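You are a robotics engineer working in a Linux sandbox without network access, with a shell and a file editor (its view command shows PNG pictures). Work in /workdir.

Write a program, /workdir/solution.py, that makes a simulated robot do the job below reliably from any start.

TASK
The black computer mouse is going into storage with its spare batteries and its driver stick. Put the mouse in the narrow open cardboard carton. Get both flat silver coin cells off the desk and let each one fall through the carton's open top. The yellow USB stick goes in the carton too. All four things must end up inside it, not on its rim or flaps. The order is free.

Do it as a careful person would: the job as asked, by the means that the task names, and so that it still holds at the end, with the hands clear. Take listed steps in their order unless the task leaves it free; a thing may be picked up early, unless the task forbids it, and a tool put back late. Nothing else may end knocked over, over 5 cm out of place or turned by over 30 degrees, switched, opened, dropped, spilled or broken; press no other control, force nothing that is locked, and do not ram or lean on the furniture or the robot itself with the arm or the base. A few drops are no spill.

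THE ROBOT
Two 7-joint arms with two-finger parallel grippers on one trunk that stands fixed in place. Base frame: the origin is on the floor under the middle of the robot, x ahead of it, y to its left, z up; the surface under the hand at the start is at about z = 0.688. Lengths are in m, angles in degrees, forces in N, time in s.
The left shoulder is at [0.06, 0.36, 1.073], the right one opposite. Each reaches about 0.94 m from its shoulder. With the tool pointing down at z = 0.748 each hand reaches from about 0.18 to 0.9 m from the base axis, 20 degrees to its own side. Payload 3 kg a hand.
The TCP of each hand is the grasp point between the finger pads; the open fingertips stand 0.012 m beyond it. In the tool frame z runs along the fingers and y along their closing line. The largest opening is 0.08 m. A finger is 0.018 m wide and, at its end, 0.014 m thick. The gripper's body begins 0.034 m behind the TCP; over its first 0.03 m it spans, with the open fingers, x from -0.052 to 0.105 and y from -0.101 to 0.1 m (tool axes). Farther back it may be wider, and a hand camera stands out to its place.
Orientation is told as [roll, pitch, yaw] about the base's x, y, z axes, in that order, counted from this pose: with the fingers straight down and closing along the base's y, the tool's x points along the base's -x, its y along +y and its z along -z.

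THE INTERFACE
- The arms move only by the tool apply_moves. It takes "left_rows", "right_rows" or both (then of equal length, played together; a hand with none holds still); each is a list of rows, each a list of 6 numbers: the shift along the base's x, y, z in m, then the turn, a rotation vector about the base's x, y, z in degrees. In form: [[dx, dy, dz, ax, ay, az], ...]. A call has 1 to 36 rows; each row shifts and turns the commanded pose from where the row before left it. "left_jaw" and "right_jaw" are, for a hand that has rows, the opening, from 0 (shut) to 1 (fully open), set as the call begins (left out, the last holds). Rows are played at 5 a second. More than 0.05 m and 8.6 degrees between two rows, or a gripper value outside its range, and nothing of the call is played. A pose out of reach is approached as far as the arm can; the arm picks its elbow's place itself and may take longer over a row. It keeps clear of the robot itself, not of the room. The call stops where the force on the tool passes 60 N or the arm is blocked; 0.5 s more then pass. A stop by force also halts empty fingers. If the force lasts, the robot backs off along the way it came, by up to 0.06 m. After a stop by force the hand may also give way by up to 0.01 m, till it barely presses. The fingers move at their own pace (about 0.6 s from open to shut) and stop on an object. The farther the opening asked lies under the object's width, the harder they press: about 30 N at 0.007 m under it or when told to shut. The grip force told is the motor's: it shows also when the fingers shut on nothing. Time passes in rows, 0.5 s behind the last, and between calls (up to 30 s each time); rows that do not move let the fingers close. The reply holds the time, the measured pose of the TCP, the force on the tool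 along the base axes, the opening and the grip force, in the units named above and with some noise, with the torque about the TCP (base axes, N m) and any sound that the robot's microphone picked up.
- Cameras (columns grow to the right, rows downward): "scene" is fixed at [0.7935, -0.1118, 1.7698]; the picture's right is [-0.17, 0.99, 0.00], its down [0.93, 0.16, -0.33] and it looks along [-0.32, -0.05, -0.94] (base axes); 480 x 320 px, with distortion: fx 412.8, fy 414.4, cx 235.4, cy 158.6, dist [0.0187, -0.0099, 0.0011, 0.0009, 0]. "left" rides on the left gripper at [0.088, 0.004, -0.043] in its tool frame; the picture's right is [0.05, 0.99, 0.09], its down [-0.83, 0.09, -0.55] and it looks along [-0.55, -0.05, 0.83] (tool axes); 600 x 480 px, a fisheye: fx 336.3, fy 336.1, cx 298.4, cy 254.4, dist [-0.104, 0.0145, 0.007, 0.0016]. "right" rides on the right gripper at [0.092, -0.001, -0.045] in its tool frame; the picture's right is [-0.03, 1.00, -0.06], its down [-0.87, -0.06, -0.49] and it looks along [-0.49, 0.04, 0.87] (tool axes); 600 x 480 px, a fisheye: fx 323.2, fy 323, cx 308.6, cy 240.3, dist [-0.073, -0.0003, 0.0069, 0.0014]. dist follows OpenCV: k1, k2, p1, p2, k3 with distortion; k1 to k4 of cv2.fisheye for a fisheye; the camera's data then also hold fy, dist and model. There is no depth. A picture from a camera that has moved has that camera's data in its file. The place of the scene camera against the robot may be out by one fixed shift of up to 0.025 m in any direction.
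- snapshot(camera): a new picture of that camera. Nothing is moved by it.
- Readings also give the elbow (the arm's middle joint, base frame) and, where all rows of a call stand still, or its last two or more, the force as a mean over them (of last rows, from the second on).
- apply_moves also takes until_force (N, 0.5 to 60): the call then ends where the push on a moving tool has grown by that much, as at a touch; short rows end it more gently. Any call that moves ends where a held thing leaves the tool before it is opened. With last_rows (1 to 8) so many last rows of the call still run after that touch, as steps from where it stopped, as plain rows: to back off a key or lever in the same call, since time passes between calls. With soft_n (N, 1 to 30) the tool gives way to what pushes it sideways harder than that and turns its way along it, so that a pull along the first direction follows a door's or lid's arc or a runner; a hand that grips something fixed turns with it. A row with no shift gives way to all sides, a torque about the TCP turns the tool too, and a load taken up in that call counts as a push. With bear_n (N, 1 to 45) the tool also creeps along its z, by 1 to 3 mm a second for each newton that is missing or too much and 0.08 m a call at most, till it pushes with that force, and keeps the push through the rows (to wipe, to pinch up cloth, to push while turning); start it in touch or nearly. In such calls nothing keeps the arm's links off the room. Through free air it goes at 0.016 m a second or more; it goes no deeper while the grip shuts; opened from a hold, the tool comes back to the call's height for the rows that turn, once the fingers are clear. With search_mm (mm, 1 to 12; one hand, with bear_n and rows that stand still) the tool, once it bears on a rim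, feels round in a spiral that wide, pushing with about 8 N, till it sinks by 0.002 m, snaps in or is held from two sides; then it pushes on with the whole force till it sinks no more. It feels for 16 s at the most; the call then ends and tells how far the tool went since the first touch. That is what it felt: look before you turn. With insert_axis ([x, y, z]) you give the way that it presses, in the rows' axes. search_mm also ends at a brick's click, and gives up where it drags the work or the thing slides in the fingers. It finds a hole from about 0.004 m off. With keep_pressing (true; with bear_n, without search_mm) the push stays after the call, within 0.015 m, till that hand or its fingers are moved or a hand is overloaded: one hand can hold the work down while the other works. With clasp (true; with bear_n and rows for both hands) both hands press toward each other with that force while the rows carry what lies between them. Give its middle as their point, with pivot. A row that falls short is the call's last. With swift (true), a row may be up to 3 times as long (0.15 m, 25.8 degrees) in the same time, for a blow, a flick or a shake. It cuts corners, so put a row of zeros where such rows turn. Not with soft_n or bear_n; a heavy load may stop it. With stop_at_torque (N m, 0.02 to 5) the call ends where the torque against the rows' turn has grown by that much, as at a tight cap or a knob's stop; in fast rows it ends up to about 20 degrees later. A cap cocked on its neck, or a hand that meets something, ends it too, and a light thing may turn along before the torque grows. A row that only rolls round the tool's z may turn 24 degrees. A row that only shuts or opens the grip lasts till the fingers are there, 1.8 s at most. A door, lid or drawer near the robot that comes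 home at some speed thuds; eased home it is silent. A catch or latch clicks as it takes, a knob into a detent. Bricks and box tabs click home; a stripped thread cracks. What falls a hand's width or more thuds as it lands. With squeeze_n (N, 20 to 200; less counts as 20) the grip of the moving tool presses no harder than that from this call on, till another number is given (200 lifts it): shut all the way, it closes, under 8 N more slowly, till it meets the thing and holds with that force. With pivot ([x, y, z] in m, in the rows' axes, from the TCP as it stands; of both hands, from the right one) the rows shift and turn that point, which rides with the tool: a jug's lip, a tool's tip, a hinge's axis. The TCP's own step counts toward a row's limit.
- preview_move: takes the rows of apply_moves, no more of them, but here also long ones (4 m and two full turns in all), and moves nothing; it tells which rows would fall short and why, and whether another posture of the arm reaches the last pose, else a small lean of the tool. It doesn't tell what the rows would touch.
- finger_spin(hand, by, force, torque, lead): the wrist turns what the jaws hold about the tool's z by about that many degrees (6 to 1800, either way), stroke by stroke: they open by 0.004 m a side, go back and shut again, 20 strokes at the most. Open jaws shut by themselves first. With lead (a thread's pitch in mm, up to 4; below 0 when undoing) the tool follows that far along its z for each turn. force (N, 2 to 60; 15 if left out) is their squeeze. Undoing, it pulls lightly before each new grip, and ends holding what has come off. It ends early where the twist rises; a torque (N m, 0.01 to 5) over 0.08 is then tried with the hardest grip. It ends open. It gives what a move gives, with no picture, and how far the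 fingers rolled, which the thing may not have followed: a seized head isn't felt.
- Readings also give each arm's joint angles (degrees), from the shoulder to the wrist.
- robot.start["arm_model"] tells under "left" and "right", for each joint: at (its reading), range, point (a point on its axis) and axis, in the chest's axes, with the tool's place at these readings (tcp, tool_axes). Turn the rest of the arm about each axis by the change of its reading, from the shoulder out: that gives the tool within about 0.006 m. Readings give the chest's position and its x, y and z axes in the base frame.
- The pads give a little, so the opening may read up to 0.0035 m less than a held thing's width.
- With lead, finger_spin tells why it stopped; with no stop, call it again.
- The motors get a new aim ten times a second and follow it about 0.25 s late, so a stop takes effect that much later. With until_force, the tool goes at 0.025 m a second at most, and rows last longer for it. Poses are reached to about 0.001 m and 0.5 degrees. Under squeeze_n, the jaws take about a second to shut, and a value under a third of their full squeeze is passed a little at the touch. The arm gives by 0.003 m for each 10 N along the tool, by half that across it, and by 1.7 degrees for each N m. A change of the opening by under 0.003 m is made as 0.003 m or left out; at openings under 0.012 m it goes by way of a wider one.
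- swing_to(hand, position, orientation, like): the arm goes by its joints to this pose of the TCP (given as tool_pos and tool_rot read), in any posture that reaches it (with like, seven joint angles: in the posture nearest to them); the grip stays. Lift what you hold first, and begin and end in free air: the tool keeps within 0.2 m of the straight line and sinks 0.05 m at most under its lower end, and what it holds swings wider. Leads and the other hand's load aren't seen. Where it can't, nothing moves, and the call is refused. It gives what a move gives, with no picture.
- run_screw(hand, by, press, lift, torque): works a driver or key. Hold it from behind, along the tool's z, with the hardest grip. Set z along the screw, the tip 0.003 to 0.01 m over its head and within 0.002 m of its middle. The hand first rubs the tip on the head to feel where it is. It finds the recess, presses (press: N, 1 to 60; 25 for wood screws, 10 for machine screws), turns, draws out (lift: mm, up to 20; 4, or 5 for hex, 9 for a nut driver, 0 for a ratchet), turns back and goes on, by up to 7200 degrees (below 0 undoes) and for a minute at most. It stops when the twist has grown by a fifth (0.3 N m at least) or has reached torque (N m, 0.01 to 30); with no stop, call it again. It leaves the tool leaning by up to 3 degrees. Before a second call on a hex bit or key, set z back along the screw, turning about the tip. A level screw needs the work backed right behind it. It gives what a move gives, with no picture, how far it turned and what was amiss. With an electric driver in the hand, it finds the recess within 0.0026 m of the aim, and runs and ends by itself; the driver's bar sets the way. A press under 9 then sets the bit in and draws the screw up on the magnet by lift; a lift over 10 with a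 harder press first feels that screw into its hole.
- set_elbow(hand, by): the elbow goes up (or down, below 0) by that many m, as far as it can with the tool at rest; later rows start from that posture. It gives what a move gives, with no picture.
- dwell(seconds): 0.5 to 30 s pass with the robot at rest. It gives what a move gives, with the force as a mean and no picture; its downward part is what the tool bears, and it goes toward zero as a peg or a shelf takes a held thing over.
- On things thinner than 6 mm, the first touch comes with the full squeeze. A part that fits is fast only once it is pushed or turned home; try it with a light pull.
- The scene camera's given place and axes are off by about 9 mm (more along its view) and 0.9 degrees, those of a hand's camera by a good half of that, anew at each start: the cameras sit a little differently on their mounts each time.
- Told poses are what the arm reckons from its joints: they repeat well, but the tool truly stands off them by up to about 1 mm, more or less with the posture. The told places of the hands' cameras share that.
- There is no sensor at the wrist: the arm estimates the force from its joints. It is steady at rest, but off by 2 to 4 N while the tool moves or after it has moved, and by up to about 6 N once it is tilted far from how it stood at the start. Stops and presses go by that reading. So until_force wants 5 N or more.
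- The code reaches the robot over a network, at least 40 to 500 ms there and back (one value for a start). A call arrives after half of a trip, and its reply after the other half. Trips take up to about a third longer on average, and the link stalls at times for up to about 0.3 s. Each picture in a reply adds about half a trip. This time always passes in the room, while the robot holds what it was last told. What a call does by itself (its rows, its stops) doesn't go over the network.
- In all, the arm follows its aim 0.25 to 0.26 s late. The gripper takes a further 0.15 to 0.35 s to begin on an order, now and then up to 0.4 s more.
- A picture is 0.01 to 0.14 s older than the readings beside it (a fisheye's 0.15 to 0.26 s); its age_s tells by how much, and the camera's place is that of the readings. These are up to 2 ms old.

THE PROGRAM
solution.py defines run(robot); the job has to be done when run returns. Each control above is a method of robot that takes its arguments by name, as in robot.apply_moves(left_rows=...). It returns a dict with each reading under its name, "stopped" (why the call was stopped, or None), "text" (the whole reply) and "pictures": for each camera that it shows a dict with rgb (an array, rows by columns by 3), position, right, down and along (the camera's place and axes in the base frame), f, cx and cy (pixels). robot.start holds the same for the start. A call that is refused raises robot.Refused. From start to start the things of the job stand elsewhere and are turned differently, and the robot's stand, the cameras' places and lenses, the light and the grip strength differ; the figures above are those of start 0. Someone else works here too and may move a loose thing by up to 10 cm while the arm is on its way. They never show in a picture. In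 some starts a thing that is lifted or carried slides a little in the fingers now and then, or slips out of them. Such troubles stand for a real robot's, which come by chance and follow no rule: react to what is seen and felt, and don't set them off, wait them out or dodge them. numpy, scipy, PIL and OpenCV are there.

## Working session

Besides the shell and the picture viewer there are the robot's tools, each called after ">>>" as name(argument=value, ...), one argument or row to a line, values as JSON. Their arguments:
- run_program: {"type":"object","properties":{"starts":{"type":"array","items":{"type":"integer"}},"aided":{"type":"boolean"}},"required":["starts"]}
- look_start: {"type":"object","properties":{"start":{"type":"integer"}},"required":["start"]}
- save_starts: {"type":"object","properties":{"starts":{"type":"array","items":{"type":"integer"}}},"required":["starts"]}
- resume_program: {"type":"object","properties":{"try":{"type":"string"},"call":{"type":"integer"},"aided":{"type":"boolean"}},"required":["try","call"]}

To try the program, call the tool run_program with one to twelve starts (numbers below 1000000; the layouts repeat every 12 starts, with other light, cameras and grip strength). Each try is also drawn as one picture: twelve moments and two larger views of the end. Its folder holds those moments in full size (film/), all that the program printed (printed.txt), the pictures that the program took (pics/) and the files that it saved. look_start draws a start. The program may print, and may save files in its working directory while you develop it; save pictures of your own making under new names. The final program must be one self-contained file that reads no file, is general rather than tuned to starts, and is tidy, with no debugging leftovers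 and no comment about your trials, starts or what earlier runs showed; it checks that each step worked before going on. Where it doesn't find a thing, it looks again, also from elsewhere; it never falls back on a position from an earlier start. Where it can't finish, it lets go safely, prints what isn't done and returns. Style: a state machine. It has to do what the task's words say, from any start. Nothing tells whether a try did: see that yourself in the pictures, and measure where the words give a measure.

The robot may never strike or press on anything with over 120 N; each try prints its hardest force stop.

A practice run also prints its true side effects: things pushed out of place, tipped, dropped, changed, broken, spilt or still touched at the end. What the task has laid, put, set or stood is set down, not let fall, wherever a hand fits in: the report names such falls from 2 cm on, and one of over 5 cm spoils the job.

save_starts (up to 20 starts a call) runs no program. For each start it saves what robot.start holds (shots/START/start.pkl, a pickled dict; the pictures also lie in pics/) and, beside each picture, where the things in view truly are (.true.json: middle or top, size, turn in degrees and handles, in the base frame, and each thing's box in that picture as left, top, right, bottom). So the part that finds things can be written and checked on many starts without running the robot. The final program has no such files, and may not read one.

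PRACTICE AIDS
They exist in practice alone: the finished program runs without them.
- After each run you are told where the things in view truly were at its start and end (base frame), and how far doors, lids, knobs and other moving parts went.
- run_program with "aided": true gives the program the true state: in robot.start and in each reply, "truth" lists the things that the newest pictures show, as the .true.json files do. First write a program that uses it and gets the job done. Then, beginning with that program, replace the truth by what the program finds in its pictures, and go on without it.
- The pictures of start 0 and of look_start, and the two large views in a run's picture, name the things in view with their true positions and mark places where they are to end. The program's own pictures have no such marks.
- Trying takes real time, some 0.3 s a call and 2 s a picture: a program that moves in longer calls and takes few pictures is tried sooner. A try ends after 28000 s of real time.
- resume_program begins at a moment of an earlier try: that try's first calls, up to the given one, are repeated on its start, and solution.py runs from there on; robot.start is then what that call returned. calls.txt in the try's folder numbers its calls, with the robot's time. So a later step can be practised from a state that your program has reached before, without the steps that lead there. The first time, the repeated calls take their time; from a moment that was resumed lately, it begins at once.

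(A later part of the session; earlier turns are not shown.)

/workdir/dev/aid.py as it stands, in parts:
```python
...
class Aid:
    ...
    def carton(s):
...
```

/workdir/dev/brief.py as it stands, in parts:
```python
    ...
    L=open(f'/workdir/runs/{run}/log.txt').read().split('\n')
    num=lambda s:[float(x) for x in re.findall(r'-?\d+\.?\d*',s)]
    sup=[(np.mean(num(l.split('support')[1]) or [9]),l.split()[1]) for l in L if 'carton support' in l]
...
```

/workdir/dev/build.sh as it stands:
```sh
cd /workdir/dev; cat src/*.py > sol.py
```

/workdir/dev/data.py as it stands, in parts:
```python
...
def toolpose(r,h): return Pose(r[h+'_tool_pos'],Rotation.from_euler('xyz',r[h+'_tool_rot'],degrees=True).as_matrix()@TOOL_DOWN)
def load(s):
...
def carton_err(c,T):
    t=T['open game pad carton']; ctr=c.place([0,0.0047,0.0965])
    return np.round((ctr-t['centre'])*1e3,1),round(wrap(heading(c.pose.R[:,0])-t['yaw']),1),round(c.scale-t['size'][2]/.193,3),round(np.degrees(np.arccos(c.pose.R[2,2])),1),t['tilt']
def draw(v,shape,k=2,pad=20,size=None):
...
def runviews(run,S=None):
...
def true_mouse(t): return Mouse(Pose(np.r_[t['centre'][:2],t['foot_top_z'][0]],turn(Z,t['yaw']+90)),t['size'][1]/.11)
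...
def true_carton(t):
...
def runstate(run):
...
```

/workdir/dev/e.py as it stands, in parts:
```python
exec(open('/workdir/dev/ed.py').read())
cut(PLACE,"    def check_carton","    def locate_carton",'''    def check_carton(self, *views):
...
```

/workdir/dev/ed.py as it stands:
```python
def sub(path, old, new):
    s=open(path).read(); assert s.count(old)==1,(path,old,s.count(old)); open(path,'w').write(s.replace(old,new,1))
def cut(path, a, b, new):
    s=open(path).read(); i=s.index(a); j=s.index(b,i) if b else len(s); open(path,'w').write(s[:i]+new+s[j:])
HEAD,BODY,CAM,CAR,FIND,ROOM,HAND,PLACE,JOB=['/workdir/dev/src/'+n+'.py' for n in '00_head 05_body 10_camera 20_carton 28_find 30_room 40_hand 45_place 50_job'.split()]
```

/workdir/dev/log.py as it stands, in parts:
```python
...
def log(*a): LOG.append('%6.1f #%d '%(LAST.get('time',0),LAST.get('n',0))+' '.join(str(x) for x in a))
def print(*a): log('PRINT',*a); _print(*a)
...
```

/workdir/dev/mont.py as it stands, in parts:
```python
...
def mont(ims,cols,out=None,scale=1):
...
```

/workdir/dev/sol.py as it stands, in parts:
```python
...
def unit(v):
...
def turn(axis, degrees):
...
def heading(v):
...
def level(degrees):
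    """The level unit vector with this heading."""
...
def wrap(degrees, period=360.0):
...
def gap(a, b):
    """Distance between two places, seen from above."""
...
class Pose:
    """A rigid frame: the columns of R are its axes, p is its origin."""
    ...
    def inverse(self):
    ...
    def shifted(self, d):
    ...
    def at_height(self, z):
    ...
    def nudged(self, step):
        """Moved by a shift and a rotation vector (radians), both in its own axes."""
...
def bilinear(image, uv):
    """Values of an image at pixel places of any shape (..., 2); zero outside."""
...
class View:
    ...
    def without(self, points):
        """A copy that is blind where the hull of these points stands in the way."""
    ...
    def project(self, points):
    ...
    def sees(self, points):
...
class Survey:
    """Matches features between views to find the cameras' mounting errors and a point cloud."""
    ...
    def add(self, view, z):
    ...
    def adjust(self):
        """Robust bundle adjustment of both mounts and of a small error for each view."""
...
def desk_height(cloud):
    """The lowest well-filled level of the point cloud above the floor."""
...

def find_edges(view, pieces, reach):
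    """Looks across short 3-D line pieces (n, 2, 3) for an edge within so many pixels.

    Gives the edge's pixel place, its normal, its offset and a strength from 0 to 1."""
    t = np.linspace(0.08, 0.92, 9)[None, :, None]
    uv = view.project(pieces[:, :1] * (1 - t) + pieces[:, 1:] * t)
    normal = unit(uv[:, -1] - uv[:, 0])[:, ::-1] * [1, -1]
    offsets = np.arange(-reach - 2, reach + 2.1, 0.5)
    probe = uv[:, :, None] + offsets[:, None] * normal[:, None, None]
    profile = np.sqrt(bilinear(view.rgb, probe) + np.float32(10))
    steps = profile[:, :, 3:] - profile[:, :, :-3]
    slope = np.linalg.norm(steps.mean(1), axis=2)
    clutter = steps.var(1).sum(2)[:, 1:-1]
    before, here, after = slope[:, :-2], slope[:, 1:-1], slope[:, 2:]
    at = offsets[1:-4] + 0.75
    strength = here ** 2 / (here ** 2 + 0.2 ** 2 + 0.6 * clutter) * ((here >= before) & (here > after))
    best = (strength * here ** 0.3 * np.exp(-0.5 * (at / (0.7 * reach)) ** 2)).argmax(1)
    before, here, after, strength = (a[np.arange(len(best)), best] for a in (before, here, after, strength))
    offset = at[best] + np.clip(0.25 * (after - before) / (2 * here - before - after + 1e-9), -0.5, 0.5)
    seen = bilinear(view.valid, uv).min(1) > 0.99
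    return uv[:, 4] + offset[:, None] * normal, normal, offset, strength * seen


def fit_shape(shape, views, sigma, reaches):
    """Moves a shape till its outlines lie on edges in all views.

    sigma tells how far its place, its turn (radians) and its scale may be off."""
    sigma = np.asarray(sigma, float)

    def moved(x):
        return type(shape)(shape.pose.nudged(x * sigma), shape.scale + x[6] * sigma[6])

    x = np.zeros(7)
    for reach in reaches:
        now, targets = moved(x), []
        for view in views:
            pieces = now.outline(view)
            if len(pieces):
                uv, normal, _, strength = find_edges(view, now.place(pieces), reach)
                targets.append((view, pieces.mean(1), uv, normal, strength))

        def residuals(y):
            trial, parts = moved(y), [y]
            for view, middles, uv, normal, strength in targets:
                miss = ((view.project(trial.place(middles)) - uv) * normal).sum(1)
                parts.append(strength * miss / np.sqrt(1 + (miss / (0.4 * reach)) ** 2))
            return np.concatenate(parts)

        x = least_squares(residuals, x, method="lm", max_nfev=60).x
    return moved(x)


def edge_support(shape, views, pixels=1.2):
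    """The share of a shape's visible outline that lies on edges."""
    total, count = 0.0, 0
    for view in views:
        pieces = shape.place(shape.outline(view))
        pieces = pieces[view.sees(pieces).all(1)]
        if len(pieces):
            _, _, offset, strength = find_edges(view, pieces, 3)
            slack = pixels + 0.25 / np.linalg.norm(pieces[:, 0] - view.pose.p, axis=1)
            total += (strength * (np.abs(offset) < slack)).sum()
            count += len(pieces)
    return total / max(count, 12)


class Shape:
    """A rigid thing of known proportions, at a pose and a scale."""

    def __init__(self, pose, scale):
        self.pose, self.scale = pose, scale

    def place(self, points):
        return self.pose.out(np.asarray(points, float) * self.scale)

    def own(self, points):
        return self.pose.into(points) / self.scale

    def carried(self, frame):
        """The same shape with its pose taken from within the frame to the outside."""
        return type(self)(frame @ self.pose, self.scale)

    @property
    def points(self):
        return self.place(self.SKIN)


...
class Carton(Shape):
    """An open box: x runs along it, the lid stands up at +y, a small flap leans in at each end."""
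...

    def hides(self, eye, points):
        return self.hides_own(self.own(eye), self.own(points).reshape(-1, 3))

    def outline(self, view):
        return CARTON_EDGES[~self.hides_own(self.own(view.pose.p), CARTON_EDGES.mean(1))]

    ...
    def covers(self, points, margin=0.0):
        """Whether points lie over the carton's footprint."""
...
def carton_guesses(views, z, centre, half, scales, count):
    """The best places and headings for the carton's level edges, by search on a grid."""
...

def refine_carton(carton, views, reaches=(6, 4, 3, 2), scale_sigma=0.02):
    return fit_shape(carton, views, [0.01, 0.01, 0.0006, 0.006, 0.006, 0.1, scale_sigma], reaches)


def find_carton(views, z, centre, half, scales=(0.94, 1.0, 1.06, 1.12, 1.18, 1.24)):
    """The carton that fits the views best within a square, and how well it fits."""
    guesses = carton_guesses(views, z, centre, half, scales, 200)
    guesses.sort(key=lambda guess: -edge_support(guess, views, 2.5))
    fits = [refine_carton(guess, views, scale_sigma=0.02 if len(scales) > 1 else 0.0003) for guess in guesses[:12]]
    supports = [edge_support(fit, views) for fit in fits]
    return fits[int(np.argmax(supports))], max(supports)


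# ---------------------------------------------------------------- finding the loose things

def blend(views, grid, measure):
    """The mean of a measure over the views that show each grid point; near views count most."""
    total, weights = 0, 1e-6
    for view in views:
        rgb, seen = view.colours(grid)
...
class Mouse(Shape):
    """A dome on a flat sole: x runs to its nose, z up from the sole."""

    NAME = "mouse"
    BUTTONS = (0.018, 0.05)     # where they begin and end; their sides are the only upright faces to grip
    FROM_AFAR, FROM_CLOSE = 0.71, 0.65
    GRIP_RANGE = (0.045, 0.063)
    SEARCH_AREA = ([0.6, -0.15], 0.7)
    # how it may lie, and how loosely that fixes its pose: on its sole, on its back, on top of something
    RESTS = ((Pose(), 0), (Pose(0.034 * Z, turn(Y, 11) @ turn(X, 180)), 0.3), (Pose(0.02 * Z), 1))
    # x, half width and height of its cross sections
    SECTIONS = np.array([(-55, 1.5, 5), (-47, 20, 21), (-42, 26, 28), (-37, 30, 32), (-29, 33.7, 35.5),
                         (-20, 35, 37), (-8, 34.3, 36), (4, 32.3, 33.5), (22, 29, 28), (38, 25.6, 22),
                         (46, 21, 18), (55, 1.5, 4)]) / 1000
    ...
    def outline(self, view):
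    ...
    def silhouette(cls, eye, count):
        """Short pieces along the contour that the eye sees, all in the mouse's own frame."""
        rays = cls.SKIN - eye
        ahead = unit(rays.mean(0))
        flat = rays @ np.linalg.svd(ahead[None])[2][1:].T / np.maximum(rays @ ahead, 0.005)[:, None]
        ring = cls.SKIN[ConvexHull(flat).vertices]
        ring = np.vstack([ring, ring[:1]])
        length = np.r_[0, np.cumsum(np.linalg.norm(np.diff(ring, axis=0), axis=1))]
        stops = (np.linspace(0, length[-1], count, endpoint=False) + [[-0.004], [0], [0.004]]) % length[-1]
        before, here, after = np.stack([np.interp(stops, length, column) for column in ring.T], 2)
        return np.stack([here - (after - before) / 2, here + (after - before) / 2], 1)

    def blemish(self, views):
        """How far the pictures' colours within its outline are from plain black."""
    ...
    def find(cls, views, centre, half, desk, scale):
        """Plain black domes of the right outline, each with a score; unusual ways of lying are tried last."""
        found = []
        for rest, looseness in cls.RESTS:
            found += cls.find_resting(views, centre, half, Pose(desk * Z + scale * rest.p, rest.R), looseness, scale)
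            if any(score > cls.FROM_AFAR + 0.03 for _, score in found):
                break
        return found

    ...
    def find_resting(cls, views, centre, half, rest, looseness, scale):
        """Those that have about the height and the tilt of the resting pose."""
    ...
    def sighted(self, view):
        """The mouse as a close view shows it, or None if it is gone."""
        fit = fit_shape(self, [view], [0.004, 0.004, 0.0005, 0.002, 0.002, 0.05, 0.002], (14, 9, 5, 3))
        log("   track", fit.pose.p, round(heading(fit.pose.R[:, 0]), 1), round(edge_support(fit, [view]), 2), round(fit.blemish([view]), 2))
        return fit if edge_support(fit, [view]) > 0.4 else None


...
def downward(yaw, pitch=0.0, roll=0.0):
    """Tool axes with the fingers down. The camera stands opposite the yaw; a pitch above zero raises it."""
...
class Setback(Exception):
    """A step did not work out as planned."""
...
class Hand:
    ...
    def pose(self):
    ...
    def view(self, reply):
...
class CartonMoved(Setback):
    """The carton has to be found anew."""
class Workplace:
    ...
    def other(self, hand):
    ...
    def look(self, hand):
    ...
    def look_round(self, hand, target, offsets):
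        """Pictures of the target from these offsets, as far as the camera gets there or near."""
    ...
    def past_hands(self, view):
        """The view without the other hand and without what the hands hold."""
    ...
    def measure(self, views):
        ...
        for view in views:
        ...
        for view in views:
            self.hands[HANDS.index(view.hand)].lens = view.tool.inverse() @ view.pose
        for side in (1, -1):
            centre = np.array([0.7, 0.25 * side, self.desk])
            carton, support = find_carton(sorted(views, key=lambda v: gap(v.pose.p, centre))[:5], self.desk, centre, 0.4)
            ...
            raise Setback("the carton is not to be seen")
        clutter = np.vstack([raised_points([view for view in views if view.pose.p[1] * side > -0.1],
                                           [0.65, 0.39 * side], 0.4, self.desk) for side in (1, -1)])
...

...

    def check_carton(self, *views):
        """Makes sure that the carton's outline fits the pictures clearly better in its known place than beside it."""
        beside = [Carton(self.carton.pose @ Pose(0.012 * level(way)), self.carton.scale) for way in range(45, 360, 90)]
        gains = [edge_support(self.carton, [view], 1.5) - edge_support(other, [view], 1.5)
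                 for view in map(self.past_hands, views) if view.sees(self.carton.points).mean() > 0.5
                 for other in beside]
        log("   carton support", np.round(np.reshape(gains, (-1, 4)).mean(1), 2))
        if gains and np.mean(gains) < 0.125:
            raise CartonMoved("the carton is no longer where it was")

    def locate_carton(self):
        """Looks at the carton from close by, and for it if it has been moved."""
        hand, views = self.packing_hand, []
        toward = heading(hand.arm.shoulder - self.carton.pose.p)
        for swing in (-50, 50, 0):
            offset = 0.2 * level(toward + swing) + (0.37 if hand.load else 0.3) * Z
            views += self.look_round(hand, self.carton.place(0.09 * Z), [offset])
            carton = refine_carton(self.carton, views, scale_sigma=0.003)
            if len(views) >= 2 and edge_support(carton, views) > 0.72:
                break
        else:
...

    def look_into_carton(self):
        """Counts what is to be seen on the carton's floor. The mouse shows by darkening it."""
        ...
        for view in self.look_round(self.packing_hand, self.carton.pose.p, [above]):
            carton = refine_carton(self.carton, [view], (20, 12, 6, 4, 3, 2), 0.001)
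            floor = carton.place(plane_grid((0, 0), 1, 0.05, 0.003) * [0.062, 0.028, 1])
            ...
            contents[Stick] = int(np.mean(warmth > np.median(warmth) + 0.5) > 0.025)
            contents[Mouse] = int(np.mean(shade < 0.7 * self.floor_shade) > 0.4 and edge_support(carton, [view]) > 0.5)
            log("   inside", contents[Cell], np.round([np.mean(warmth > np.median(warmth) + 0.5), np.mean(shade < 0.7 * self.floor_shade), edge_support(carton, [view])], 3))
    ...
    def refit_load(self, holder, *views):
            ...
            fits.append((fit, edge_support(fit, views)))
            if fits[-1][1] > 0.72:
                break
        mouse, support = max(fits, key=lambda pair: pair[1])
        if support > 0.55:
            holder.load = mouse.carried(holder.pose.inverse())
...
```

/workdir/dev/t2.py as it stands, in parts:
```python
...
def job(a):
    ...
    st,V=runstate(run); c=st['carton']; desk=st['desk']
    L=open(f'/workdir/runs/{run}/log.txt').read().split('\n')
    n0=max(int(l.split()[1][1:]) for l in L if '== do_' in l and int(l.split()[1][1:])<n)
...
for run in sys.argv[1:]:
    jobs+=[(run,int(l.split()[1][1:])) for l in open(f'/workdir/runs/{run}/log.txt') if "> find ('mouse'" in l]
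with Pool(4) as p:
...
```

View /tmp/a.png

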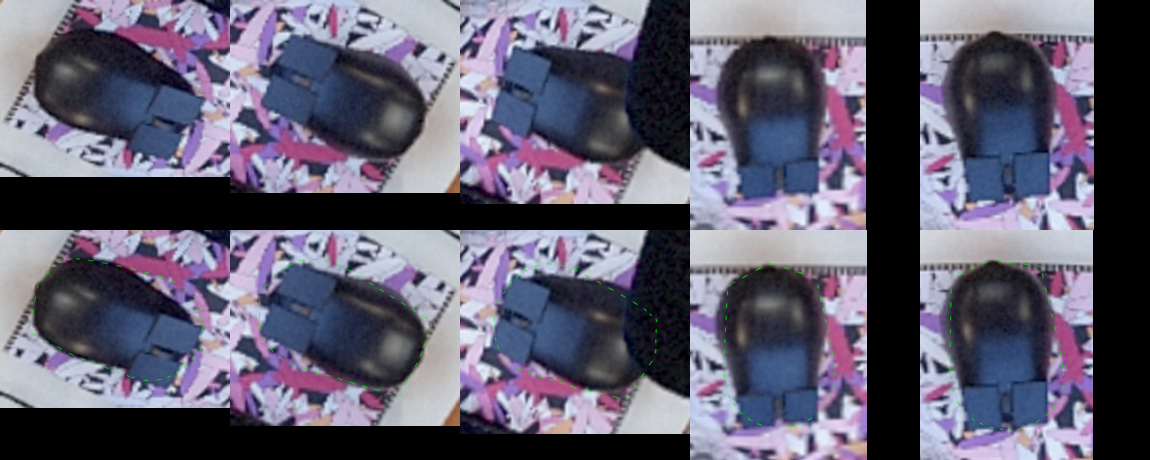

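```bash
cd /workdir && python3 - <<'E'
exec(open('dev/ed.py').read())
cut(CAR,'def find_edges','def fit_shape','''def find_edges(view, pieces, reach, plain_inside):
    """Looks across short 3-D line pieces (n, 2, 3) for an edge within so many pixels.

    Gives the edge's pixel place, its normal, its offset and a strength from 0 to 1.
    Round a thing that is plain inside, an edge counts the less the more goes on at its inner side."""
    t = np.linspace(0.08, 0.92, 9)[None, :, None]
    uv = view.project(pieces[:, :1] * (1 - t) + pieces[:, 1:] * t)
    normal = unit(uv[:, -1] - uv[:, 0])[:, ::-1] * [1, -1]
    offsets = np.arange(-reach - 2 - 3 * plain_inside, reach + 2.1, 0.5)
    probe = uv[:, :, None] + offsets[:, None] * normal[:, None, None]
    profile = np.sqrt(bilinear(view.rgb, probe) + np.float32(10))
    steps = profile[:, :, 3:] - profile[:, :, :-3]
    slope = np.linalg.norm(steps.mean(1), axis=2)
    clutter = 0.6 * steps.var(1).sum(2)[:, 1:-1]
    before, here, after = slope[:, :-2], slope[:, 1:-1], slope[:, 2:]
    if plain_inside:
        clutter[:, GAP:] += KK * np.maximum.accumulate(here ** 2, axis=1)[:, :-GAP]
    at = offsets[1:-4] + 0.75
    strength = here ** 2 / (here ** 2 + 0.2 ** 2 + clutter) * ((here >= before) & (here > after))
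    best = (strength * here ** 0.3 * np.exp(-0.5 * (at / (0.7 * reach)) ** 2)).argmax(1)
    before, here, after, strength = (a[np.arange(len(best)), best] for a in (before, here, after, strength))
    offset = at[best] + np.clip(0.25 * (after - before) / (2 * here - before - after + 1e-9), -0.5, 0.5)
    seen = bilinear(view.valid, uv).min(1) > 0.99
    return uv[:, 4] + offset[:, None] * normal, normal, offset, strength * seen


GAP, KK = 5, 1.0


''')
sub(CAR,'find_edges(view, now.place(pieces), reach)','find_edges(view, now.place(pieces), reach, shape.PLAIN_INSIDE)')
sub(CAR,'find_edges(view, pieces, 3)','find_edges(view, pieces, 3, shape.PLAIN_INSIDE)')
sub(CAR,'''at a pose and a scale."""
''','''at a pose and a scale."""

    PLAIN_INSIDE = False
''')
sub(FIND,'''    NAME = "mouse"
''','''    NAME, PLAIN_INSIDE = "mouse", True
''')
sub(FIND,'''        flat = rays @ np.linalg.svd(ahead[None])[2][1:].T / np.maximum(rays @ ahead, 0.005)[:, None]
''','''        across = np.linalg.svd(ahead[None])[2][1]
        flat = rays @ np.c_[across, np.cross(ahead, across)] / np.maximum(rays @ ahead, 0.005)[:, None]
''')
sub(FIND,'Short pieces along the contour that the eye sees, all','Short pieces clockwise along the contour that the eye sees, all')
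E
sh dev/build.sh
cat > dev/mkmouse.py <<'E'
from data import *
import re
out=[]
for run in sys.argv[1:]:
    st,V=runstate(run); c=st['carton']; desk=st['desk']
    L=open(f'/workdir/runs/{run}/log.txt').read().split('\n'); nfar=0
    for n in [int(l.split()[1][1:]) for l in L if "> find ('mouse'" in l]:
        n0=max(int(l.split()[1][1:]) for l in L if '== do_' in l and int(l.split()[1][1:])<n)
        views=[v.without(c.points) for v in V if n0<v.r['n']<=n]
        T=[v.T['mouse'] for v in views if 'mouse' in v.T]
        if not T: continue
        t=T[-1]; far=len(views)>5; nfar+=far
        if far and nfar>1 and t['tilt']<90: continue
        rest,loose=Mouse.RESTS[t['tilt']>90]
        G=[]
        def fs(g,near,sigma,re): G.append((g,[views.index(v) for v in near],sigma)); return g
        sol.fit_shape=fs
        list(Mouse.find_resting(views,*(Mouse.SEARCH_AREA if far else (t['centre'],.2)),Pose(desk*Z+c.scale*rest.p,rest.R),loose,c.scale))
        for v in views: v.T=v.r=None; v.lit=None
        pickle.dump((run,n,far,t,views,G),open(f'/workdir/dev/cache/m_{run}_{n}.pkl','wb'))
E
time python3 dev/mkmouse.py 019_start{24,25,26,27,28,29,30,31,32,33,34,35} 018_start{3,4,6,8,9,14} 017_start{7,11}; ls dev/cache/m_* | wc -l
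cat > dev/t3.py <<'E'
from data import *
from multiprocessing import Pool
cv2.setNumThreads(1)
def job(a):
    f,gapp,kk=a; sol.GAP,sol.KK=gapp,kk
    run,n,far,t,views,G=pickle.load(open(f,'rb')); R=[]
    for g,idx,sigma in G:
        near=[views[i] for i in idx]; m=fit_shape(g,near,sigma,(8,5,3,2))
        R.append((edge_support(m,near),m.blemish(near),1e3*gap(m.place([0,0,.0185]),t['centre']),abs(wrap(heading(m.pose.R[:,0])-t['yaw']-90-180*(t['tilt']>90)))))
    return run,n,far,np.array(R)
with Pool(2) as p:
  for gapp,kk in eval(sys.argv[1]):
    res=p.map(job,[(f,gapp,kk) for f in sorted(glob.glob('/workdir/dev/cache/m_*'))]); pickle.dump(res,open(f'/tmp/res_{gapp}_{kk}.pkl','wb'))
    for w in (.5,1):
      for far in (True,False):
        tr=[];fa=[];er=[];ya=[];mg=[]
        for run,n,fr,R in res:
            if fr!=far: continue
            s=R[:,0]-w*R[:,1]; ok=R[:,2]<30
            if not ok.any(): print('none',run,n); continue
            k=np.argmax(np.where(ok,s,-9)); tr.append(s[k]); er.append(R[k,2]); ya.append(R[k,3]); fa.append(s[~ok].max(initial=0)); mg.append(tr[-1]-fa[-1])
        print(gapp,kk,w,'far' if far else 'near','true',np.round(np.sort(tr)[:3],2),'false',np.round(np.sort(fa)[-3:],2),'margin',np.round(np.sort(mg)[:2],2),'err',np.round(np.sort(er)[-3:],1),round(np.mean(er),1),'yaw',np.round(np.sort(ya)[-3:]))
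E
time OMP_NUM_THREADS=1 python3 dev/t3.py "[(5,0),(5,1),(6,3)]"
```

```text
50
none 018_start3 277
none 019_start27 429
5 0 0.5 far true [-0.5   0.68  0.7 ] false [0.7  0.72 0.75] margin [-1.22  0.02] err [ 2.8  3.7 24.2] 2.4 yaw [ 2.  2. 90.]
5 0 0.5 near true [0.66 0.67 0.7 ] false [0.64 0.64 0.65] margin [0.05 0.07] err [1.9 1.9 2.5] 1.1 yaw [2. 2. 2.]
none 018_start3 277
none 019_start27 429
5 0 1 far true [-1.    0.63  0.64] false [0.65 0.69 0.72] margin [-1.69  0.01] err [ 2.8  3.7 24.2] 2.4 yaw [ 2.  2. 90.]
5 0 1 near true [0.59 0.6  0.65] false [0.57 0.58 0.58] margin [0.06 0.08] err [1.9 1.9 2.5] 1.1 yaw [2. 2. 2.]
none 018_start3 277
none 019_start27 429
5 1 0.5 far true [-0.5   0.52  0.53] false [0.57 0.57 0.58] margin [-0.95 -0.01] err [ 3.1  3.7 24.2] 2.5 yaw [ 3.  3. 90.]
5 1 0.5 near true [0.57 0.57 0.6 ] false [0.44 0.45 0.47] margin [0.17 0.19] err [1.8 1.8 1.9] 1.0 yaw [2. 2. 2.]
none 018_start3 277
none 019_start27 429
5 1 1 far true [-1.    0.47  0.47] false [0.52 0.53 0.55] margin [-1.41 -0.03] err [ 3.1  3.7 24.2] 2.5 yaw [ 3.  3. 90.]
5 1 1 near true [0.5  0.5  0.55] false [0.4  0.41 0.42] margin [0.19 0.2 ] err [1.8 1.8 1.9] 1.0 yaw [2. 2. 2.]
none 018_start3 277
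none 019_start27 429
6 3 0.5 far true [-0.5   0.42  0.44] false [0.49 0.5  0.5 ] margin [-1.   -0.01] err [ 3.3  3.9 24.2] 2.5 yaw [ 2.  2. 90.]
6 3 0.5 near true [0.5  0.51 0.55] false [0.38 0.4  0.42] margin [0.17 0.17] err [1.8 1.8 1.9] 1.0 yaw [2. 2. 2.]
none 018_start3 277
none 019_start27 429
6 3 1 far true [-1.    0.37  0.38] false [0.47 0.47 0.47] margin [-1.47 -0.02] err [ 3.3  3.9 24.2] 2.5 yaw [ 2.  2. 90.]
6 3 1 near true [0.42 0.44 0.5 ] false [0.34 0.35 0.38] margin [0.17 0.19] err [1.8 1.8 1.9] 1.0 yaw [2. 2. 2.]
real	1m38.299s
user	1m32.788s
sys	0m2.224s

real	3m13.802s
user	5m32.985s
sys	0m0.997s
```

```bash
cd /workdir && python3 - <<'E'
import pickle,numpy as np,os
for k in ('5_0','5_1'):
    res=pickle.load(open(f'/tmp/res_{k}.pkl','rb'))
    for far in (True,False):
        o=[]
        for run,n,fr,R in res:
            s=R[:,0]-.5*R[:,1]; ok=R[:,2]<20
            if not ok.any():
                f=f'dev/cache/m_{run}_{n}.pkl'
                if os.path.exists(f): os.remove(f)
            elif fr==far: o.append('%s:%d/%d'%(run[9:],100*s[ok].max(),100*s[R[:,2]>30].max(initial=0)))
        if far or k=='5_1': print(k,far,' '.join(o))
E
time OMP_NUM_THREADS=1 python3 dev/t3.py "[(5,.4)]"
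```

```text
5_0 True 11:85/67 7:86/65 14:79/66 3:84/62 4:87/66 6:82/58 8:87/67 9:79/69 24:91/74 25:84/66 26:78/60 27:70/63 28:82/69 28:71/65 28:70/65 28:74/63 28:67/65 29:86/69 30:84/59 31:87/60 31:-50/71 32:87/63 33:82/67 34:83/62 35:85/68
5_1 True 11:80/53 7:79/44 14:71/41 3:76/50 4:82/52 6:74/45 8:81/53 9:73/58 24:84/53 25:73/54 26:71/44 27:55/53 28:76/55 28:52/45 28:53/49 28:55/56 28:52/47 29:82/56 30:75/47 31:82/45 31:-50/45 32:82/49 33:72/56 34:76/51 35:76/53
5_1 False 11:67/40 7:62/39 14:65/39 3:67/39 4:68/39 6:67/42 8:60/38 9:64/45 9:68/44 24:74/46 25:70/36 26:57/38 26:57/39 27:63/36 28:64/39 28:62/40 29:75/41 30:68/39 31:72/39 32:71/41 33:65/37 34:63/43 35:69/38
5 0.4 0.5 far true [-0.5   0.56  0.57] false [0.62 0.64 0.64] margin [-1.03 -0.03] err [ 3.2  3.7 24.2] 2.5 yaw [ 2.  3. 90.]
5 0.4 0.5 near true [0.61 0.62 0.64] false [0.5  0.51 0.55] margin [0.16 0.17] err [1.8 1.8 1.9] 1.0 yaw [2. 2. 2.]
5 0.4 1 far true [-1.    0.5   0.51] false [0.57 0.59 0.59] margin [-1.49 -0.05] err [ 3.2  3.7 24.2] 2.5 yaw [ 2.  3. 90.]
5 0.4 1 near true [0.54 0.55 0.59] false [0.44 0.45 0.5 ] margin [0.17 0.17] err [1.8 1.8 1.9] 1.0 yaw [2. 2. 2.]
real	1m0.311s
user	1m51.445s
sys	0m0.412s
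```

```bash
cd /workdir && cat > dev/t4.py <<'E'
from data import *
import re
from multiprocessing import Pool
cv2.setNumThreads(1)
num=lambda s:[float(x) for x in re.findall(r'-?\d+\.?\d*',s)]
def job(run):
    st,V=runstate(run); c=st['carton']; out=[]
    for l in open(f'/workdir/runs/{run}/log.txt'):
        if ' track ' not in l and ' refit ' not in l: continue
        n=int(l.split()[1][1:]); vs=[v for v in V if n-3<v.r['n']<=n]
        T=[v.T['mouse'] for v in vs if 'mouse' in v.T]
        if not T: continue
        t=T[-1]
        for plain in (False,True):
            Mouse.PLAIN_INSIDE=plain
            if ' track ' in l:
                v=vs[-1]; m=true_mouse(t); m=Mouse(m.pose.at_height(st['desk']).shifted([.001,.001,0]),m.scale)
                f=fit_shape(m,[v],[0.004, 0.004, 0.0005, 0.002, 0.002, 0.05, 0.002],(14,9,5,3)); vs=[v]; kind='track'
                g=fit_shape(Mouse(m.pose.shifted([.02,.045,0]),m.scale),[v],[0.004, 0.004, 0.0005, 0.002, 0.002, 0.05, 0.002],(14,9,5,3)); fa=edge_support(g,[v])
            else:
                r=vs[-1].r; h='right' if r['right_width']<.07 else 'left'; tp=toolpose(r,h); x=num(l.split('refit')[1])
                kind=h+str(int(x[3]>65))
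                if x[3]>65: vs=[v for v in vs if v.hand==h]
                m=Mouse(tp@Pose(np.array(x[4:7])/1e3+[-.003,0,-.002],downward(0,0) if h=='right' else downward(180,-90)).inverse(),t['size'][1]/.11)
                f=fit_shape(m,vs,[0.004, 0.001, 0.004, 0.02, 0.1, 0.02, 0.002],(14,9,5,3))
                g=fit_shape(Mouse(m.pose.nudged([-.02,0,.02,0,.5,0]),m.scale),vs,[0.004, 0.001, 0.004, 0.02, 0.1, 0.02, 0.002],(14,9,5,3)); fa=edge_support(g,vs)
            out.append((kind,plain,edge_support(f,vs),1e3*np.linalg.norm(f.place([0,0,.0185])-t['centre']),fa))
    return out
with Pool(2) as p: R=sum(p.map(job,sys.argv[1:]),[])
for kind in sorted({r[0] for r in R}):
    for plain in (False,True):
        A=np.array([r[2:] for r in R if r[:2]==(kind,plain)])
        print(kind,plain,len(A),'sup',np.round(np.percentile(A[:,0],[0,10,50]),2),'err',np.round(np.percentile(A[:,1],[50,90,100]),1),'false',np.round(np.percentile(A[:,2],[50,90,100]),2))
E
time OMP_NUM_THREADS=1 python3 dev/t4.py 019_start{24,25,26,27,28,29,30,31,32,33,34,35} 018_start{3,4,6,8,9,14} 017_start{7,11}
```

```text
left0 False 20 sup [0.75 0.76 0.83] err [2.3 2.9 3. ] false [0.52 0.55 0.57]
left0 True 20 sup [0.69 0.71 0.76] err [2.4 2.9 3. ] false [0.42 0.76 0.8 ]
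left1 False 20 sup [0.8  0.85 0.89] err [3.9 5.6 6.5] false [0.46 0.55 0.58]
left1 True 20 sup [0.81 0.85 0.89] err [2.2 3.  3.1] false [0.33 0.4  0.5 ]
right0 False 20 sup [0.52 0.73 0.8 ] err [2.4 6.2 9.9] false [0.51 0.58 0.69]
right0 True 20 sup [0.57 0.64 0.71] err [ 1.9  5.1 11.4] false [0.38 0.46 0.47]
track False 44 sup [0.67 0.7  0.76] err [2.2 3.8 4.6] false [0.5  0.59 0.66]
track True 44 sup [0.48 0.53 0.61] err [2.2 3.5 3.9] false [0.36 0.4  0.42]
real	0m35.907s
user	0m58.007s
sys	0m5.069s
```

```bash
cd /workdir && python3 - <<'E'
exec(open('dev/ed.py').read())
sub(CAR,'''GAP, KK = 5, 1.0


''','')
sub(CAR,"clutter[:, GAP:] += KK * np.maximum.accumulate(here ** 2, axis=1)[:, :-GAP]","clutter[:, 5:] += np.maximum.accumulate(here ** 2, axis=1)[:, :-5]")
sub(FIND,"FROM_AFAR, FROM_CLOSE = 0.71, 0.65","FROM_AFAR, FROM_CLOSE = 0.49, 0.51")
sub(FIND,"score > cls.FROM_AFAR + 0.03","score > 0.62")
sub(FIND,"edge_support(fit, [view]) > 0.4 else","edge_support(fit, [view]) > 0.45 else")
sub(PLACE,"fits[-1][1] > 0.72","fits[-1][1] > 0.66")
sub(PLACE,"if support > 0.55:","if support > 0.5:")
sub(PLACE,"self.floor_shade) > 0.4 and","self.floor_shade) > 0.3 and")
E
sh dev/build.sh; sed -n 110,206p dev/src/10_camera.py
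```

```text
class Survey:
    """Matches features between views to find the cameras' mounting errors and a point cloud."""

    MOUNT_SIGMA = np.array([0.005] * 3 + [0.009] * 3)
    VIEW_SIGMA = np.array([0.0003] * 3 + [0.0005] * 3)

    def __init__(self):
        self.views, self.matches = [], []
        self.mount = {hand: np.zeros(6) for hand in HANDS}
        self.cloud = np.zeros((0, 3))

    def correct(self, view):
        view.set_pose(view.told.nudged(self.mount[view.hand]))
        return view

    def add(self, view, z):
        view.find_features(z)
        if view.features is None:
            return
        for i, other in enumerate(self.views):
            pairs = self._match(other, view)
            if len(pairs) >= 8:
                self.matches.append((i, len(self.views), pairs))
        self.views.append(view)

    @staticmethod
    def _match(a, b):
        base = b.pose.p - a.pose.p
        if np.linalg.norm(base) < 0.02:
            return []
        da, db = (np.sqrt(v.features[1] / (v.features[1].sum(1, keepdims=True) + 1)) for v in (a, b))
        distance = np.sqrt(np.maximum(2 - 2 * da @ db.T, 0))
        i, j = np.arange(len(da)), distance.argmin(1)
        good = (distance[i, j] < 0.8 * np.partition(distance, 1, axis=1)[:, 1]) & (distance.argmin(0)[j] == i)
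        ray_a, ray_b = a.features[0] @ a.pose.R.T, b.features[0][j] @ b.pose.R.T
        good &= np.abs((unit(np.cross(base, ray_a)) * ray_b).sum(1)) < 0.09
        return np.c_[i, j][good]

    def _tracks(self):
        """For each observation of a matched feature: its track, its view and its ray."""
        first = np.cumsum([0] + [len(v.features[0]) for v in self.views])
        links = np.vstack([pairs + [first[i], first[j]] for i, j, pairs in self.matches])
        graph = sparse.coo_matrix((np.ones(len(links)), links.T), shape=(first[-1],) * 2)
        track = connected_components(graph, directed=False)[1]
        view = np.repeat(np.arange(len(self.views)), np.diff(first))
        size = np.bincount(track)
        distinct = np.bincount(np.unique(np.c_[track, view], axis=0)[:, 0])
        keep = ((size > 1) & (size == distinct))[track]
        rays = np.vstack([v.features[0] for v in self.views])
        return np.unique(track[keep], return_inverse=True)[1], view[keep], rays[keep]

    def adjust(self):
        """Robust bundle adjustment of both mounts and of a small error for each view."""
        if not self.matches:
            return
        track, view, local = self._tracks()
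        count, n = len(self.views), len(track)
        owner = np.eye(2)[[HANDS.index(v.hand) for v in self.views]]
        spread = np.kron(np.c_[owner, np.eye(count)], np.eye(6))
        prior = 1 / np.r_[np.tile(self.MOUNT_SIGMA, 2), np.tile(self.VIEW_SIGMA, count)] ** 2
        state = np.r_[self.mount["left"], self.mount["right"], np.zeros(6 * count)]
        gather = sparse.csr_matrix((np.ones(n), (track, np.arange(n))))
        weight = np.ones(n)
        for tolerance in (12, 8, 5, 3, 2, 1.2, 0.8, 0.8, 0.8):
            poses = [v.told.nudged(e) for v, e in zip(self.views, (spread @ state).reshape(-1, 6))]
            R, p = np.array([q.R for q in poses])[view], np.array([q.p for q in poses])[view]
            ray = np.einsum("nij,nj->ni", R, local)
            across = np.eye(3) - ray[:, :, None] * ray[:, None, :]
            for _ in range(2):
                block = across * weight[:, None, None]
                inverse = np.linalg.inv((gather @ block.reshape(n, 9)).reshape(-1, 3, 3) + 1e-9 * np.eye(3))
                points = np.einsum("nij,nj->ni", inverse, gather @ np.einsum("nij,nj->ni", block, p))
                depth = ((points[track] - p) * ray).sum(1)
                miss = np.einsum("nij,nj->ni", across, points[track] - p)
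                pixels_per_m = 330 / np.clip(depth, 0.08, 3)
                error = np.where((depth > 0.08) & (depth < 3), np.linalg.norm(miss, axis=1) * pixels_per_m, 100)
                used, weight = weight, pixels_per_m ** 2 / (1 + (error / tolerance) ** 2) ** 2
            root = np.sqrt(used)[:, None, None]
            spin = np.cross(ray[:, :, None], R, axis=1) * depth[:, None, None]
            by_view = sparse.bsr_matrix((np.concatenate([-across @ R, spin], 2) * root, view, np.arange(n + 1)),
                                        shape=(3 * n, 6 * count))
            by_point = sparse.bsr_matrix((across * root, track, np.arange(n + 1)))
            mixed = by_point.T @ by_view
            inverse = sparse.bsr_matrix((inverse, np.arange(len(points)), np.arange(len(points) + 1)))
            reduced = (by_view.T @ by_view).toarray() - (mixed.T @ inverse @ mixed).toarray()
            slope = spread.T @ (by_view.T @ (miss * root[:, 0]).ravel()) + prior * state
            state -= np.linalg.solve(spread.T @ reduced @ spread + np.diag(prior), slope)
        self.mount = {"left": state[:6], "right": state[6:12]}
        for v, e in zip(self.views, (spread @ state).reshape(-1, 6)):
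            v.set_pose(v.told.nudged(e))
        seen = gather @ np.ones(n)
        parallax = 1 - np.linalg.norm(gather @ ray, axis=1) / seen
        self.cloud = points[(seen >= 3) & (gather @ (error > 1.0) == 0) & (parallax > 0.004)]
```

```bash
cd /workdir && cat > dev/t1.py <<'E'
from data import *
V=runviews('019_start27'); T={k:t for v in V[:26] for k,t in v.T.items()}
S=Survey(); desk=np.mean([V[0].tool.p[2],V[1].tool.p[2]])-.45
for v in V[:10]: S.add(v,desk)
S.adjust(); d=desk_height(S.cloud); tc=true_carton(T['open game pad carton'])
print(desk,d,tc.pose.p,len(S.cloud),S.mount, pickle.load(open('/workdir/runs/019_start27/state.pkl','rb'))['mount'])
ctr=np.array([.7,.25,d]); vs=sorted(S.views,key=lambda v:gap(v.pose.p,ctr))[:5]
c,s=find_carton(vs,d,ctr,.4); print(s,carton_err(c,T)); r=refine_carton(tc,vs); print(edge_support(r,vs),[round(edge_support(r,[v]),2) for v in vs])
mont([cv2.resize(vs[0].rgb[:,:,::-1],(400,320))]+[draw(v,r,3,30,320) for v in vs[:2]],3,'/tmp/a.png')
E
python3 dev/t1.py
```

```text
0.7825 0.7845795040028726 [0.6953 0.4897 0.781 ] 413 {'left': array([-0.0005,  0.0053, -0.0034, -0.0015,  0.0091,  0.006 ]), 'right': array([ 0.0012,  0.0058, -0.0008,  0.0071,  0.0021, -0.0047])} {'left': array([-0.0008,  0.0049, -0.0034, -0.0017,  0.0096,  0.0059]), 'right': array([ 0.001 ,  0.0057, -0.0003,  0.0073,  0.0023, -0.0045])}
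0.6914309 (array([-0.1,  0.1,  3.8]), -0.1, np.float64(0.018), np.float64(0.8), 2)
0.69309974 [np.float32(0.67), np.float32(0.64), np.float32(0.71), np.float32(0.76), np.float32(0.7)]
```

View /tmp/a.png

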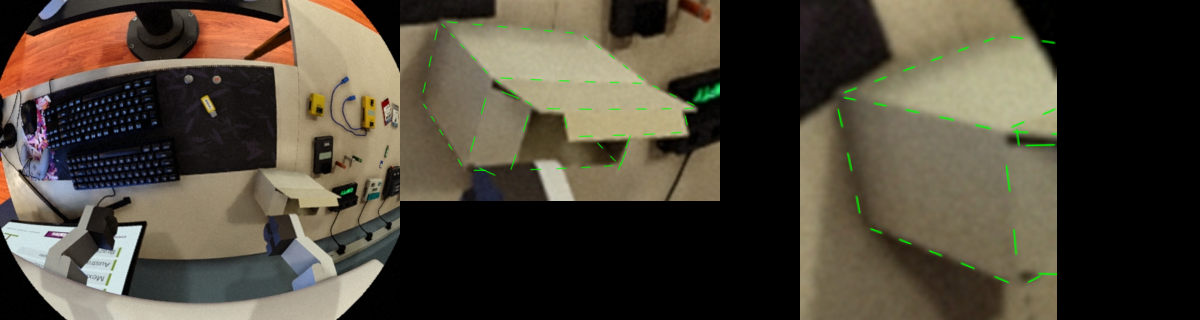

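```bash
cd /workdir && python3 - <<'E'
exec(open('dev/ed.py').read())
sub(CAR,'''def find_carton(''','''def prominence(carton, views):
    """By how much the carton's outline fits the views better in its place than just beside it."""
    beside = [Carton(carton.pose @ Pose(0.012 * level(way)), carton.scale) for way in range(45, 360, 90)]
    return edge_support(carton, views, 1.5) - np.mean([edge_support(other, views, 1.5) for other in beside])


def find_carton(''')
E
sh dev/build.sh; cat > dev/t5.py <<'E'
from data import *
from multiprocessing import Pool
cv2.setNumThreads(1)
def job(run):
    st,V=runstate(run); d=st['desk']; T={k:t for v in V[:16] for k,t in v.T.items()}; tc=true_carton(T['open game pad carton']); R=[]
    for side in (1,-1):
        ctr=np.array([.7,.25*side,d]); vs=sorted(V[:10],key=lambda v:gap(v.pose.p,ctr))[:5]
        G=carton_guesses(vs,d,ctr,.4,(0.94, 1.0, 1.06, 1.12, 1.18, 1.24),200); G.sort(key=lambda g:-edge_support(g,vs,2.5))
        for i,g in enumerate(G[:12]):
            f=refine_carton(g,vs); R.append((np.abs(f.points-tc.points).max()<.012,edge_support(f,vs),prominence(f,vs),i,side))
    R=np.array(R); t=R[(R[:,0]==1)&(R[:,4]==1)]; f=R[R[:,0]==0]
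    b=lambda A:np.round(A[np.argmax(A[:,1]+A[:,2]),1:3]*100).astype(int).tolist() if len(A) else None
    return f"{run[9:]} true{b(t)} n{len(t)} first{int(t[:,3].min(initial=99))} false{b(f)} max{np.round(f[:,1:3].max(0)*100).astype(int).tolist()}".replace(', ',',')
with Pool(2) as p: print('\n'.join(p.map(job,sys.argv[1:])))
E
time OMP_NUM_THREADS=1 python3 dev/t5.py 019_start{24,25,26,27,28,29,30,31,32,33,34,35} 018_start{3,4,6,8,9,14} 017_start{7,11}
```

```text
24 true[83,36] n1 first0 false[71,25] max[71,25]
25 true[77,30] n1 first0 false[59,16] max[59,16]
26 true[86,59] n1 first0 false[58,15] max[58,16]
27 true[68,31] n1 first0 false[59,14] max[59,14]
28 true[79,46] n1 first0 false[55,12] max[56,13]
29 true[85,50] n1 first0 false[65,32] max[65,32]
30 true[77,50] n1 first0 false[56,16] max[56,16]
31 true[80,41] n1 first0 false[73,36] max[73,36]
32 true[77,40] n1 first0 false[52,17] max[57,17]
33 true[75,35] n1 first0 false[62,23] max[62,23]
34 true[83,49] n1 first0 false[60,28] max[60,28]
35 true[78,39] n1 first0 false[68,30] max[68,31]
3 true[77,43] n1 first0 false[61,28] max[61,28]
4 true[77,46] n1 first0 false[56,13] max[56,16]
6 true[73,44] n1 first0 false[57,17] max[57,17]
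8 true[81,41] n1 first0 false[56,17] max[59,20]
9 true[75,40] n1 first0 false[60,29] max[60,29]
14 true[88,62] n1 first0 false[56,22] max[60,22]
7 true[78,37] n1 first0 false[76,35] max[76,35]
11 true[81,39] n1 first0 false[66,28] max[66,28]
real	7m38.812s
user	13m38.100s
sys	0m6.612s
```

```bash
cd /workdir && cat > dev/t5.py <<'E'
from data import *
from multiprocessing import Pool
cv2.setNumThreads(1)
def job(run):
    st,V=runstate(run); d=st['desk']; T={k:t for v in V[:16] for k,t in v.T.items()}; tc=true_carton(T['open game pad carton']); R=[]
    ctr=np.array([.7,.25,d]); vs=sorted(V[:10],key=lambda v:gap(v.pose.p,ctr))[:5]
    G=carton_guesses(vs,d,ctr,.4,(0.94, 1.0, 1.06, 1.12, 1.18, 1.24),200); G.sort(key=lambda g:-edge_support(g,vs,2.5))
    F=sorted([refine_carton(g,vs) for g in G[:12]],key=lambda f:-edge_support(f,vs))[:2]
    return '\n'.join(f"{run} {edge_support(f,vs):.2f} all {edge_support(refine_carton(f,V[:10]),V[:10]):.2f} {carton_err(f,T)[:3]}" for f in F)
with Pool(2) as p: print('\n'.join(p.map(job,sys.argv[1:])))
E
time OMP_NUM_THREADS=1 python3 dev/t5.py 019_start{24,31,35} 017_start7
```

```text
019_start24 0.83 all 0.82 (array([ 0.6,  0.3, -0.3]), 0.0, np.float64(0.012))
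019_start24 0.71 all 0.67 (array([ 1.2,  9.3, -0.5]), -179.8, np.float64(0.012))
019_start31 0.80 all 0.84 (array([-0.5,  0.5,  1.6]), -0.0, np.float64(0.013))
019_start31 0.52 all 0.43 (array([-403.1,   26.1,  -18.3]), -75.7, np.float64(-0.196))
019_start35 0.78 all 0.80 (array([-0.4,  2.1,  1.9]), -0.4, np.float64(0.024))
019_start35 0.67 all 0.68 (array([-1.1, -8.8,  2.3]), 179.3, np.float64(0.028))
017_start7 0.78 all 0.84 (array([-1.5,  0.1,  3.9]), -0.2, np.float64(0.015))
017_start7 0.72 all 0.70 (array([ -4.6, -10. ,   3.7]), 179.8, np.float64(0.012))
real	0m47.614s
user	1m29.610s
sys	0m1.757s
```

```bash
cd /workdir && python3 - <<'E'
exec(open('dev/ed.py').read())
cut(CAR,'def find_carton(',None,'''def find_carton(views, z, centre, half, scales=(0.94, 1.0, 1.06, 1.12, 1.18, 1.24)):
    """The carton that fits the views best within a square, or None if nothing fits clearly."""
    near = sorted(views, key=lambda view: gap(view.pose.p, centre))[:5]
    scale_sigma = 0.02 if len(scales) > 1 else 0.002
    guesses = carton_guesses(near, z, centre, half, scales, 200)
    guesses.sort(key=lambda guess: -edge_support(guess, near, 2.5))
    best = max((refine_carton(guess, near, scale_sigma) for guess in guesses[:12]),
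               key=lambda fit: edge_support(fit, near))
    twins = [Carton(best.pose @ Pose(R=turn(Z, yaw)), best.scale) for yaw in (0, 180)]
    best = max((refine_carton(twin, views, scale_sigma) for twin in twins), key=lambda fit: edge_support(fit, views))
    log("   carton found", round(edge_support(best, views), 2), round(prominence(best, views), 2), best.place([0, .0047, .0965]), round(heading(best.pose.R[:, 0])))
    return best if prominence(best, views) > 0.21 else None


''')
sub(CAR,"def refine_carton(carton, views, reaches=(6, 4, 3, 2), scale_sigma=0.02):","def refine_carton(carton, views, scale_sigma, reaches=(6, 4, 3, 2)):")
sub(PLACE,"refine_carton(self.carton, [view], (20, 12, 6, 4, 3, 2), 0.001)","refine_carton(self.carton, [view], 0.001, (20, 12, 6, 4, 3, 2))")
cut(PLACE,'''        for side in (1, -1):
            centre = np.array([0.7, 0.25''','''        clutter = np.vstack([raised''','''        carton = find_carton(views, self.desk, (0.7, 0.25), 0.4) or find_carton(views, self.desk, (0.7, -0.25), 0.4)
        if not carton:
            raise Setback("the carton is not to be seen")
''')
cut(PLACE,'''    def check_carton(''','''    def look_into_carton''','''    def check_carton(self, *views):
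        """Makes sure that the pictures show the carton in its known place, if they show that place."""
        gains = [prominence(self.carton, [view]) for view in map(self.past_hands, views)
                 if view.sees(self.carton.points).mean() > 0.5]
        log("   carton support", np.round(gains, 2))
        if gains and np.mean(gains) < 0.125:
            raise CartonMoved("the carton is no longer where it was")

    def locate_carton(self):
        """Looks for the carton round the place where it was."""
        hand, known = self.packing_hand, self.carton
        toward = heading(hand.arm.shoulder - known.pose.p)
        offsets = [0.22 * level(toward + swing) + 0.38 * Z for swing in (-50, 0, 50)]
        views = self.look_round(hand, known.place(0.09 * Z), offsets) + [self.past_hands(self.look(self.other(hand)))]
        carton = find_carton(views, self.desk, known.pose.p, 0.2, [known.scale])
        if not carton:
            raise CartonMoved("the carton is not to be seen")
        self.carton, self.clutter = carton, self.clutter[~carton.covers(self.clutter, 0.025)]

''')
cut(CAR,'''    def hides(self''','''    def outline(self''','')
cut(CAR,'''    @property
    def mouth''','''    @property
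    def top''','')
E
sh dev/build.sh; grep -n "local_rays\|\.mouth\|\.hides(" dev/sol.py
```

```text
292:    def local_rays(self, uv):
```

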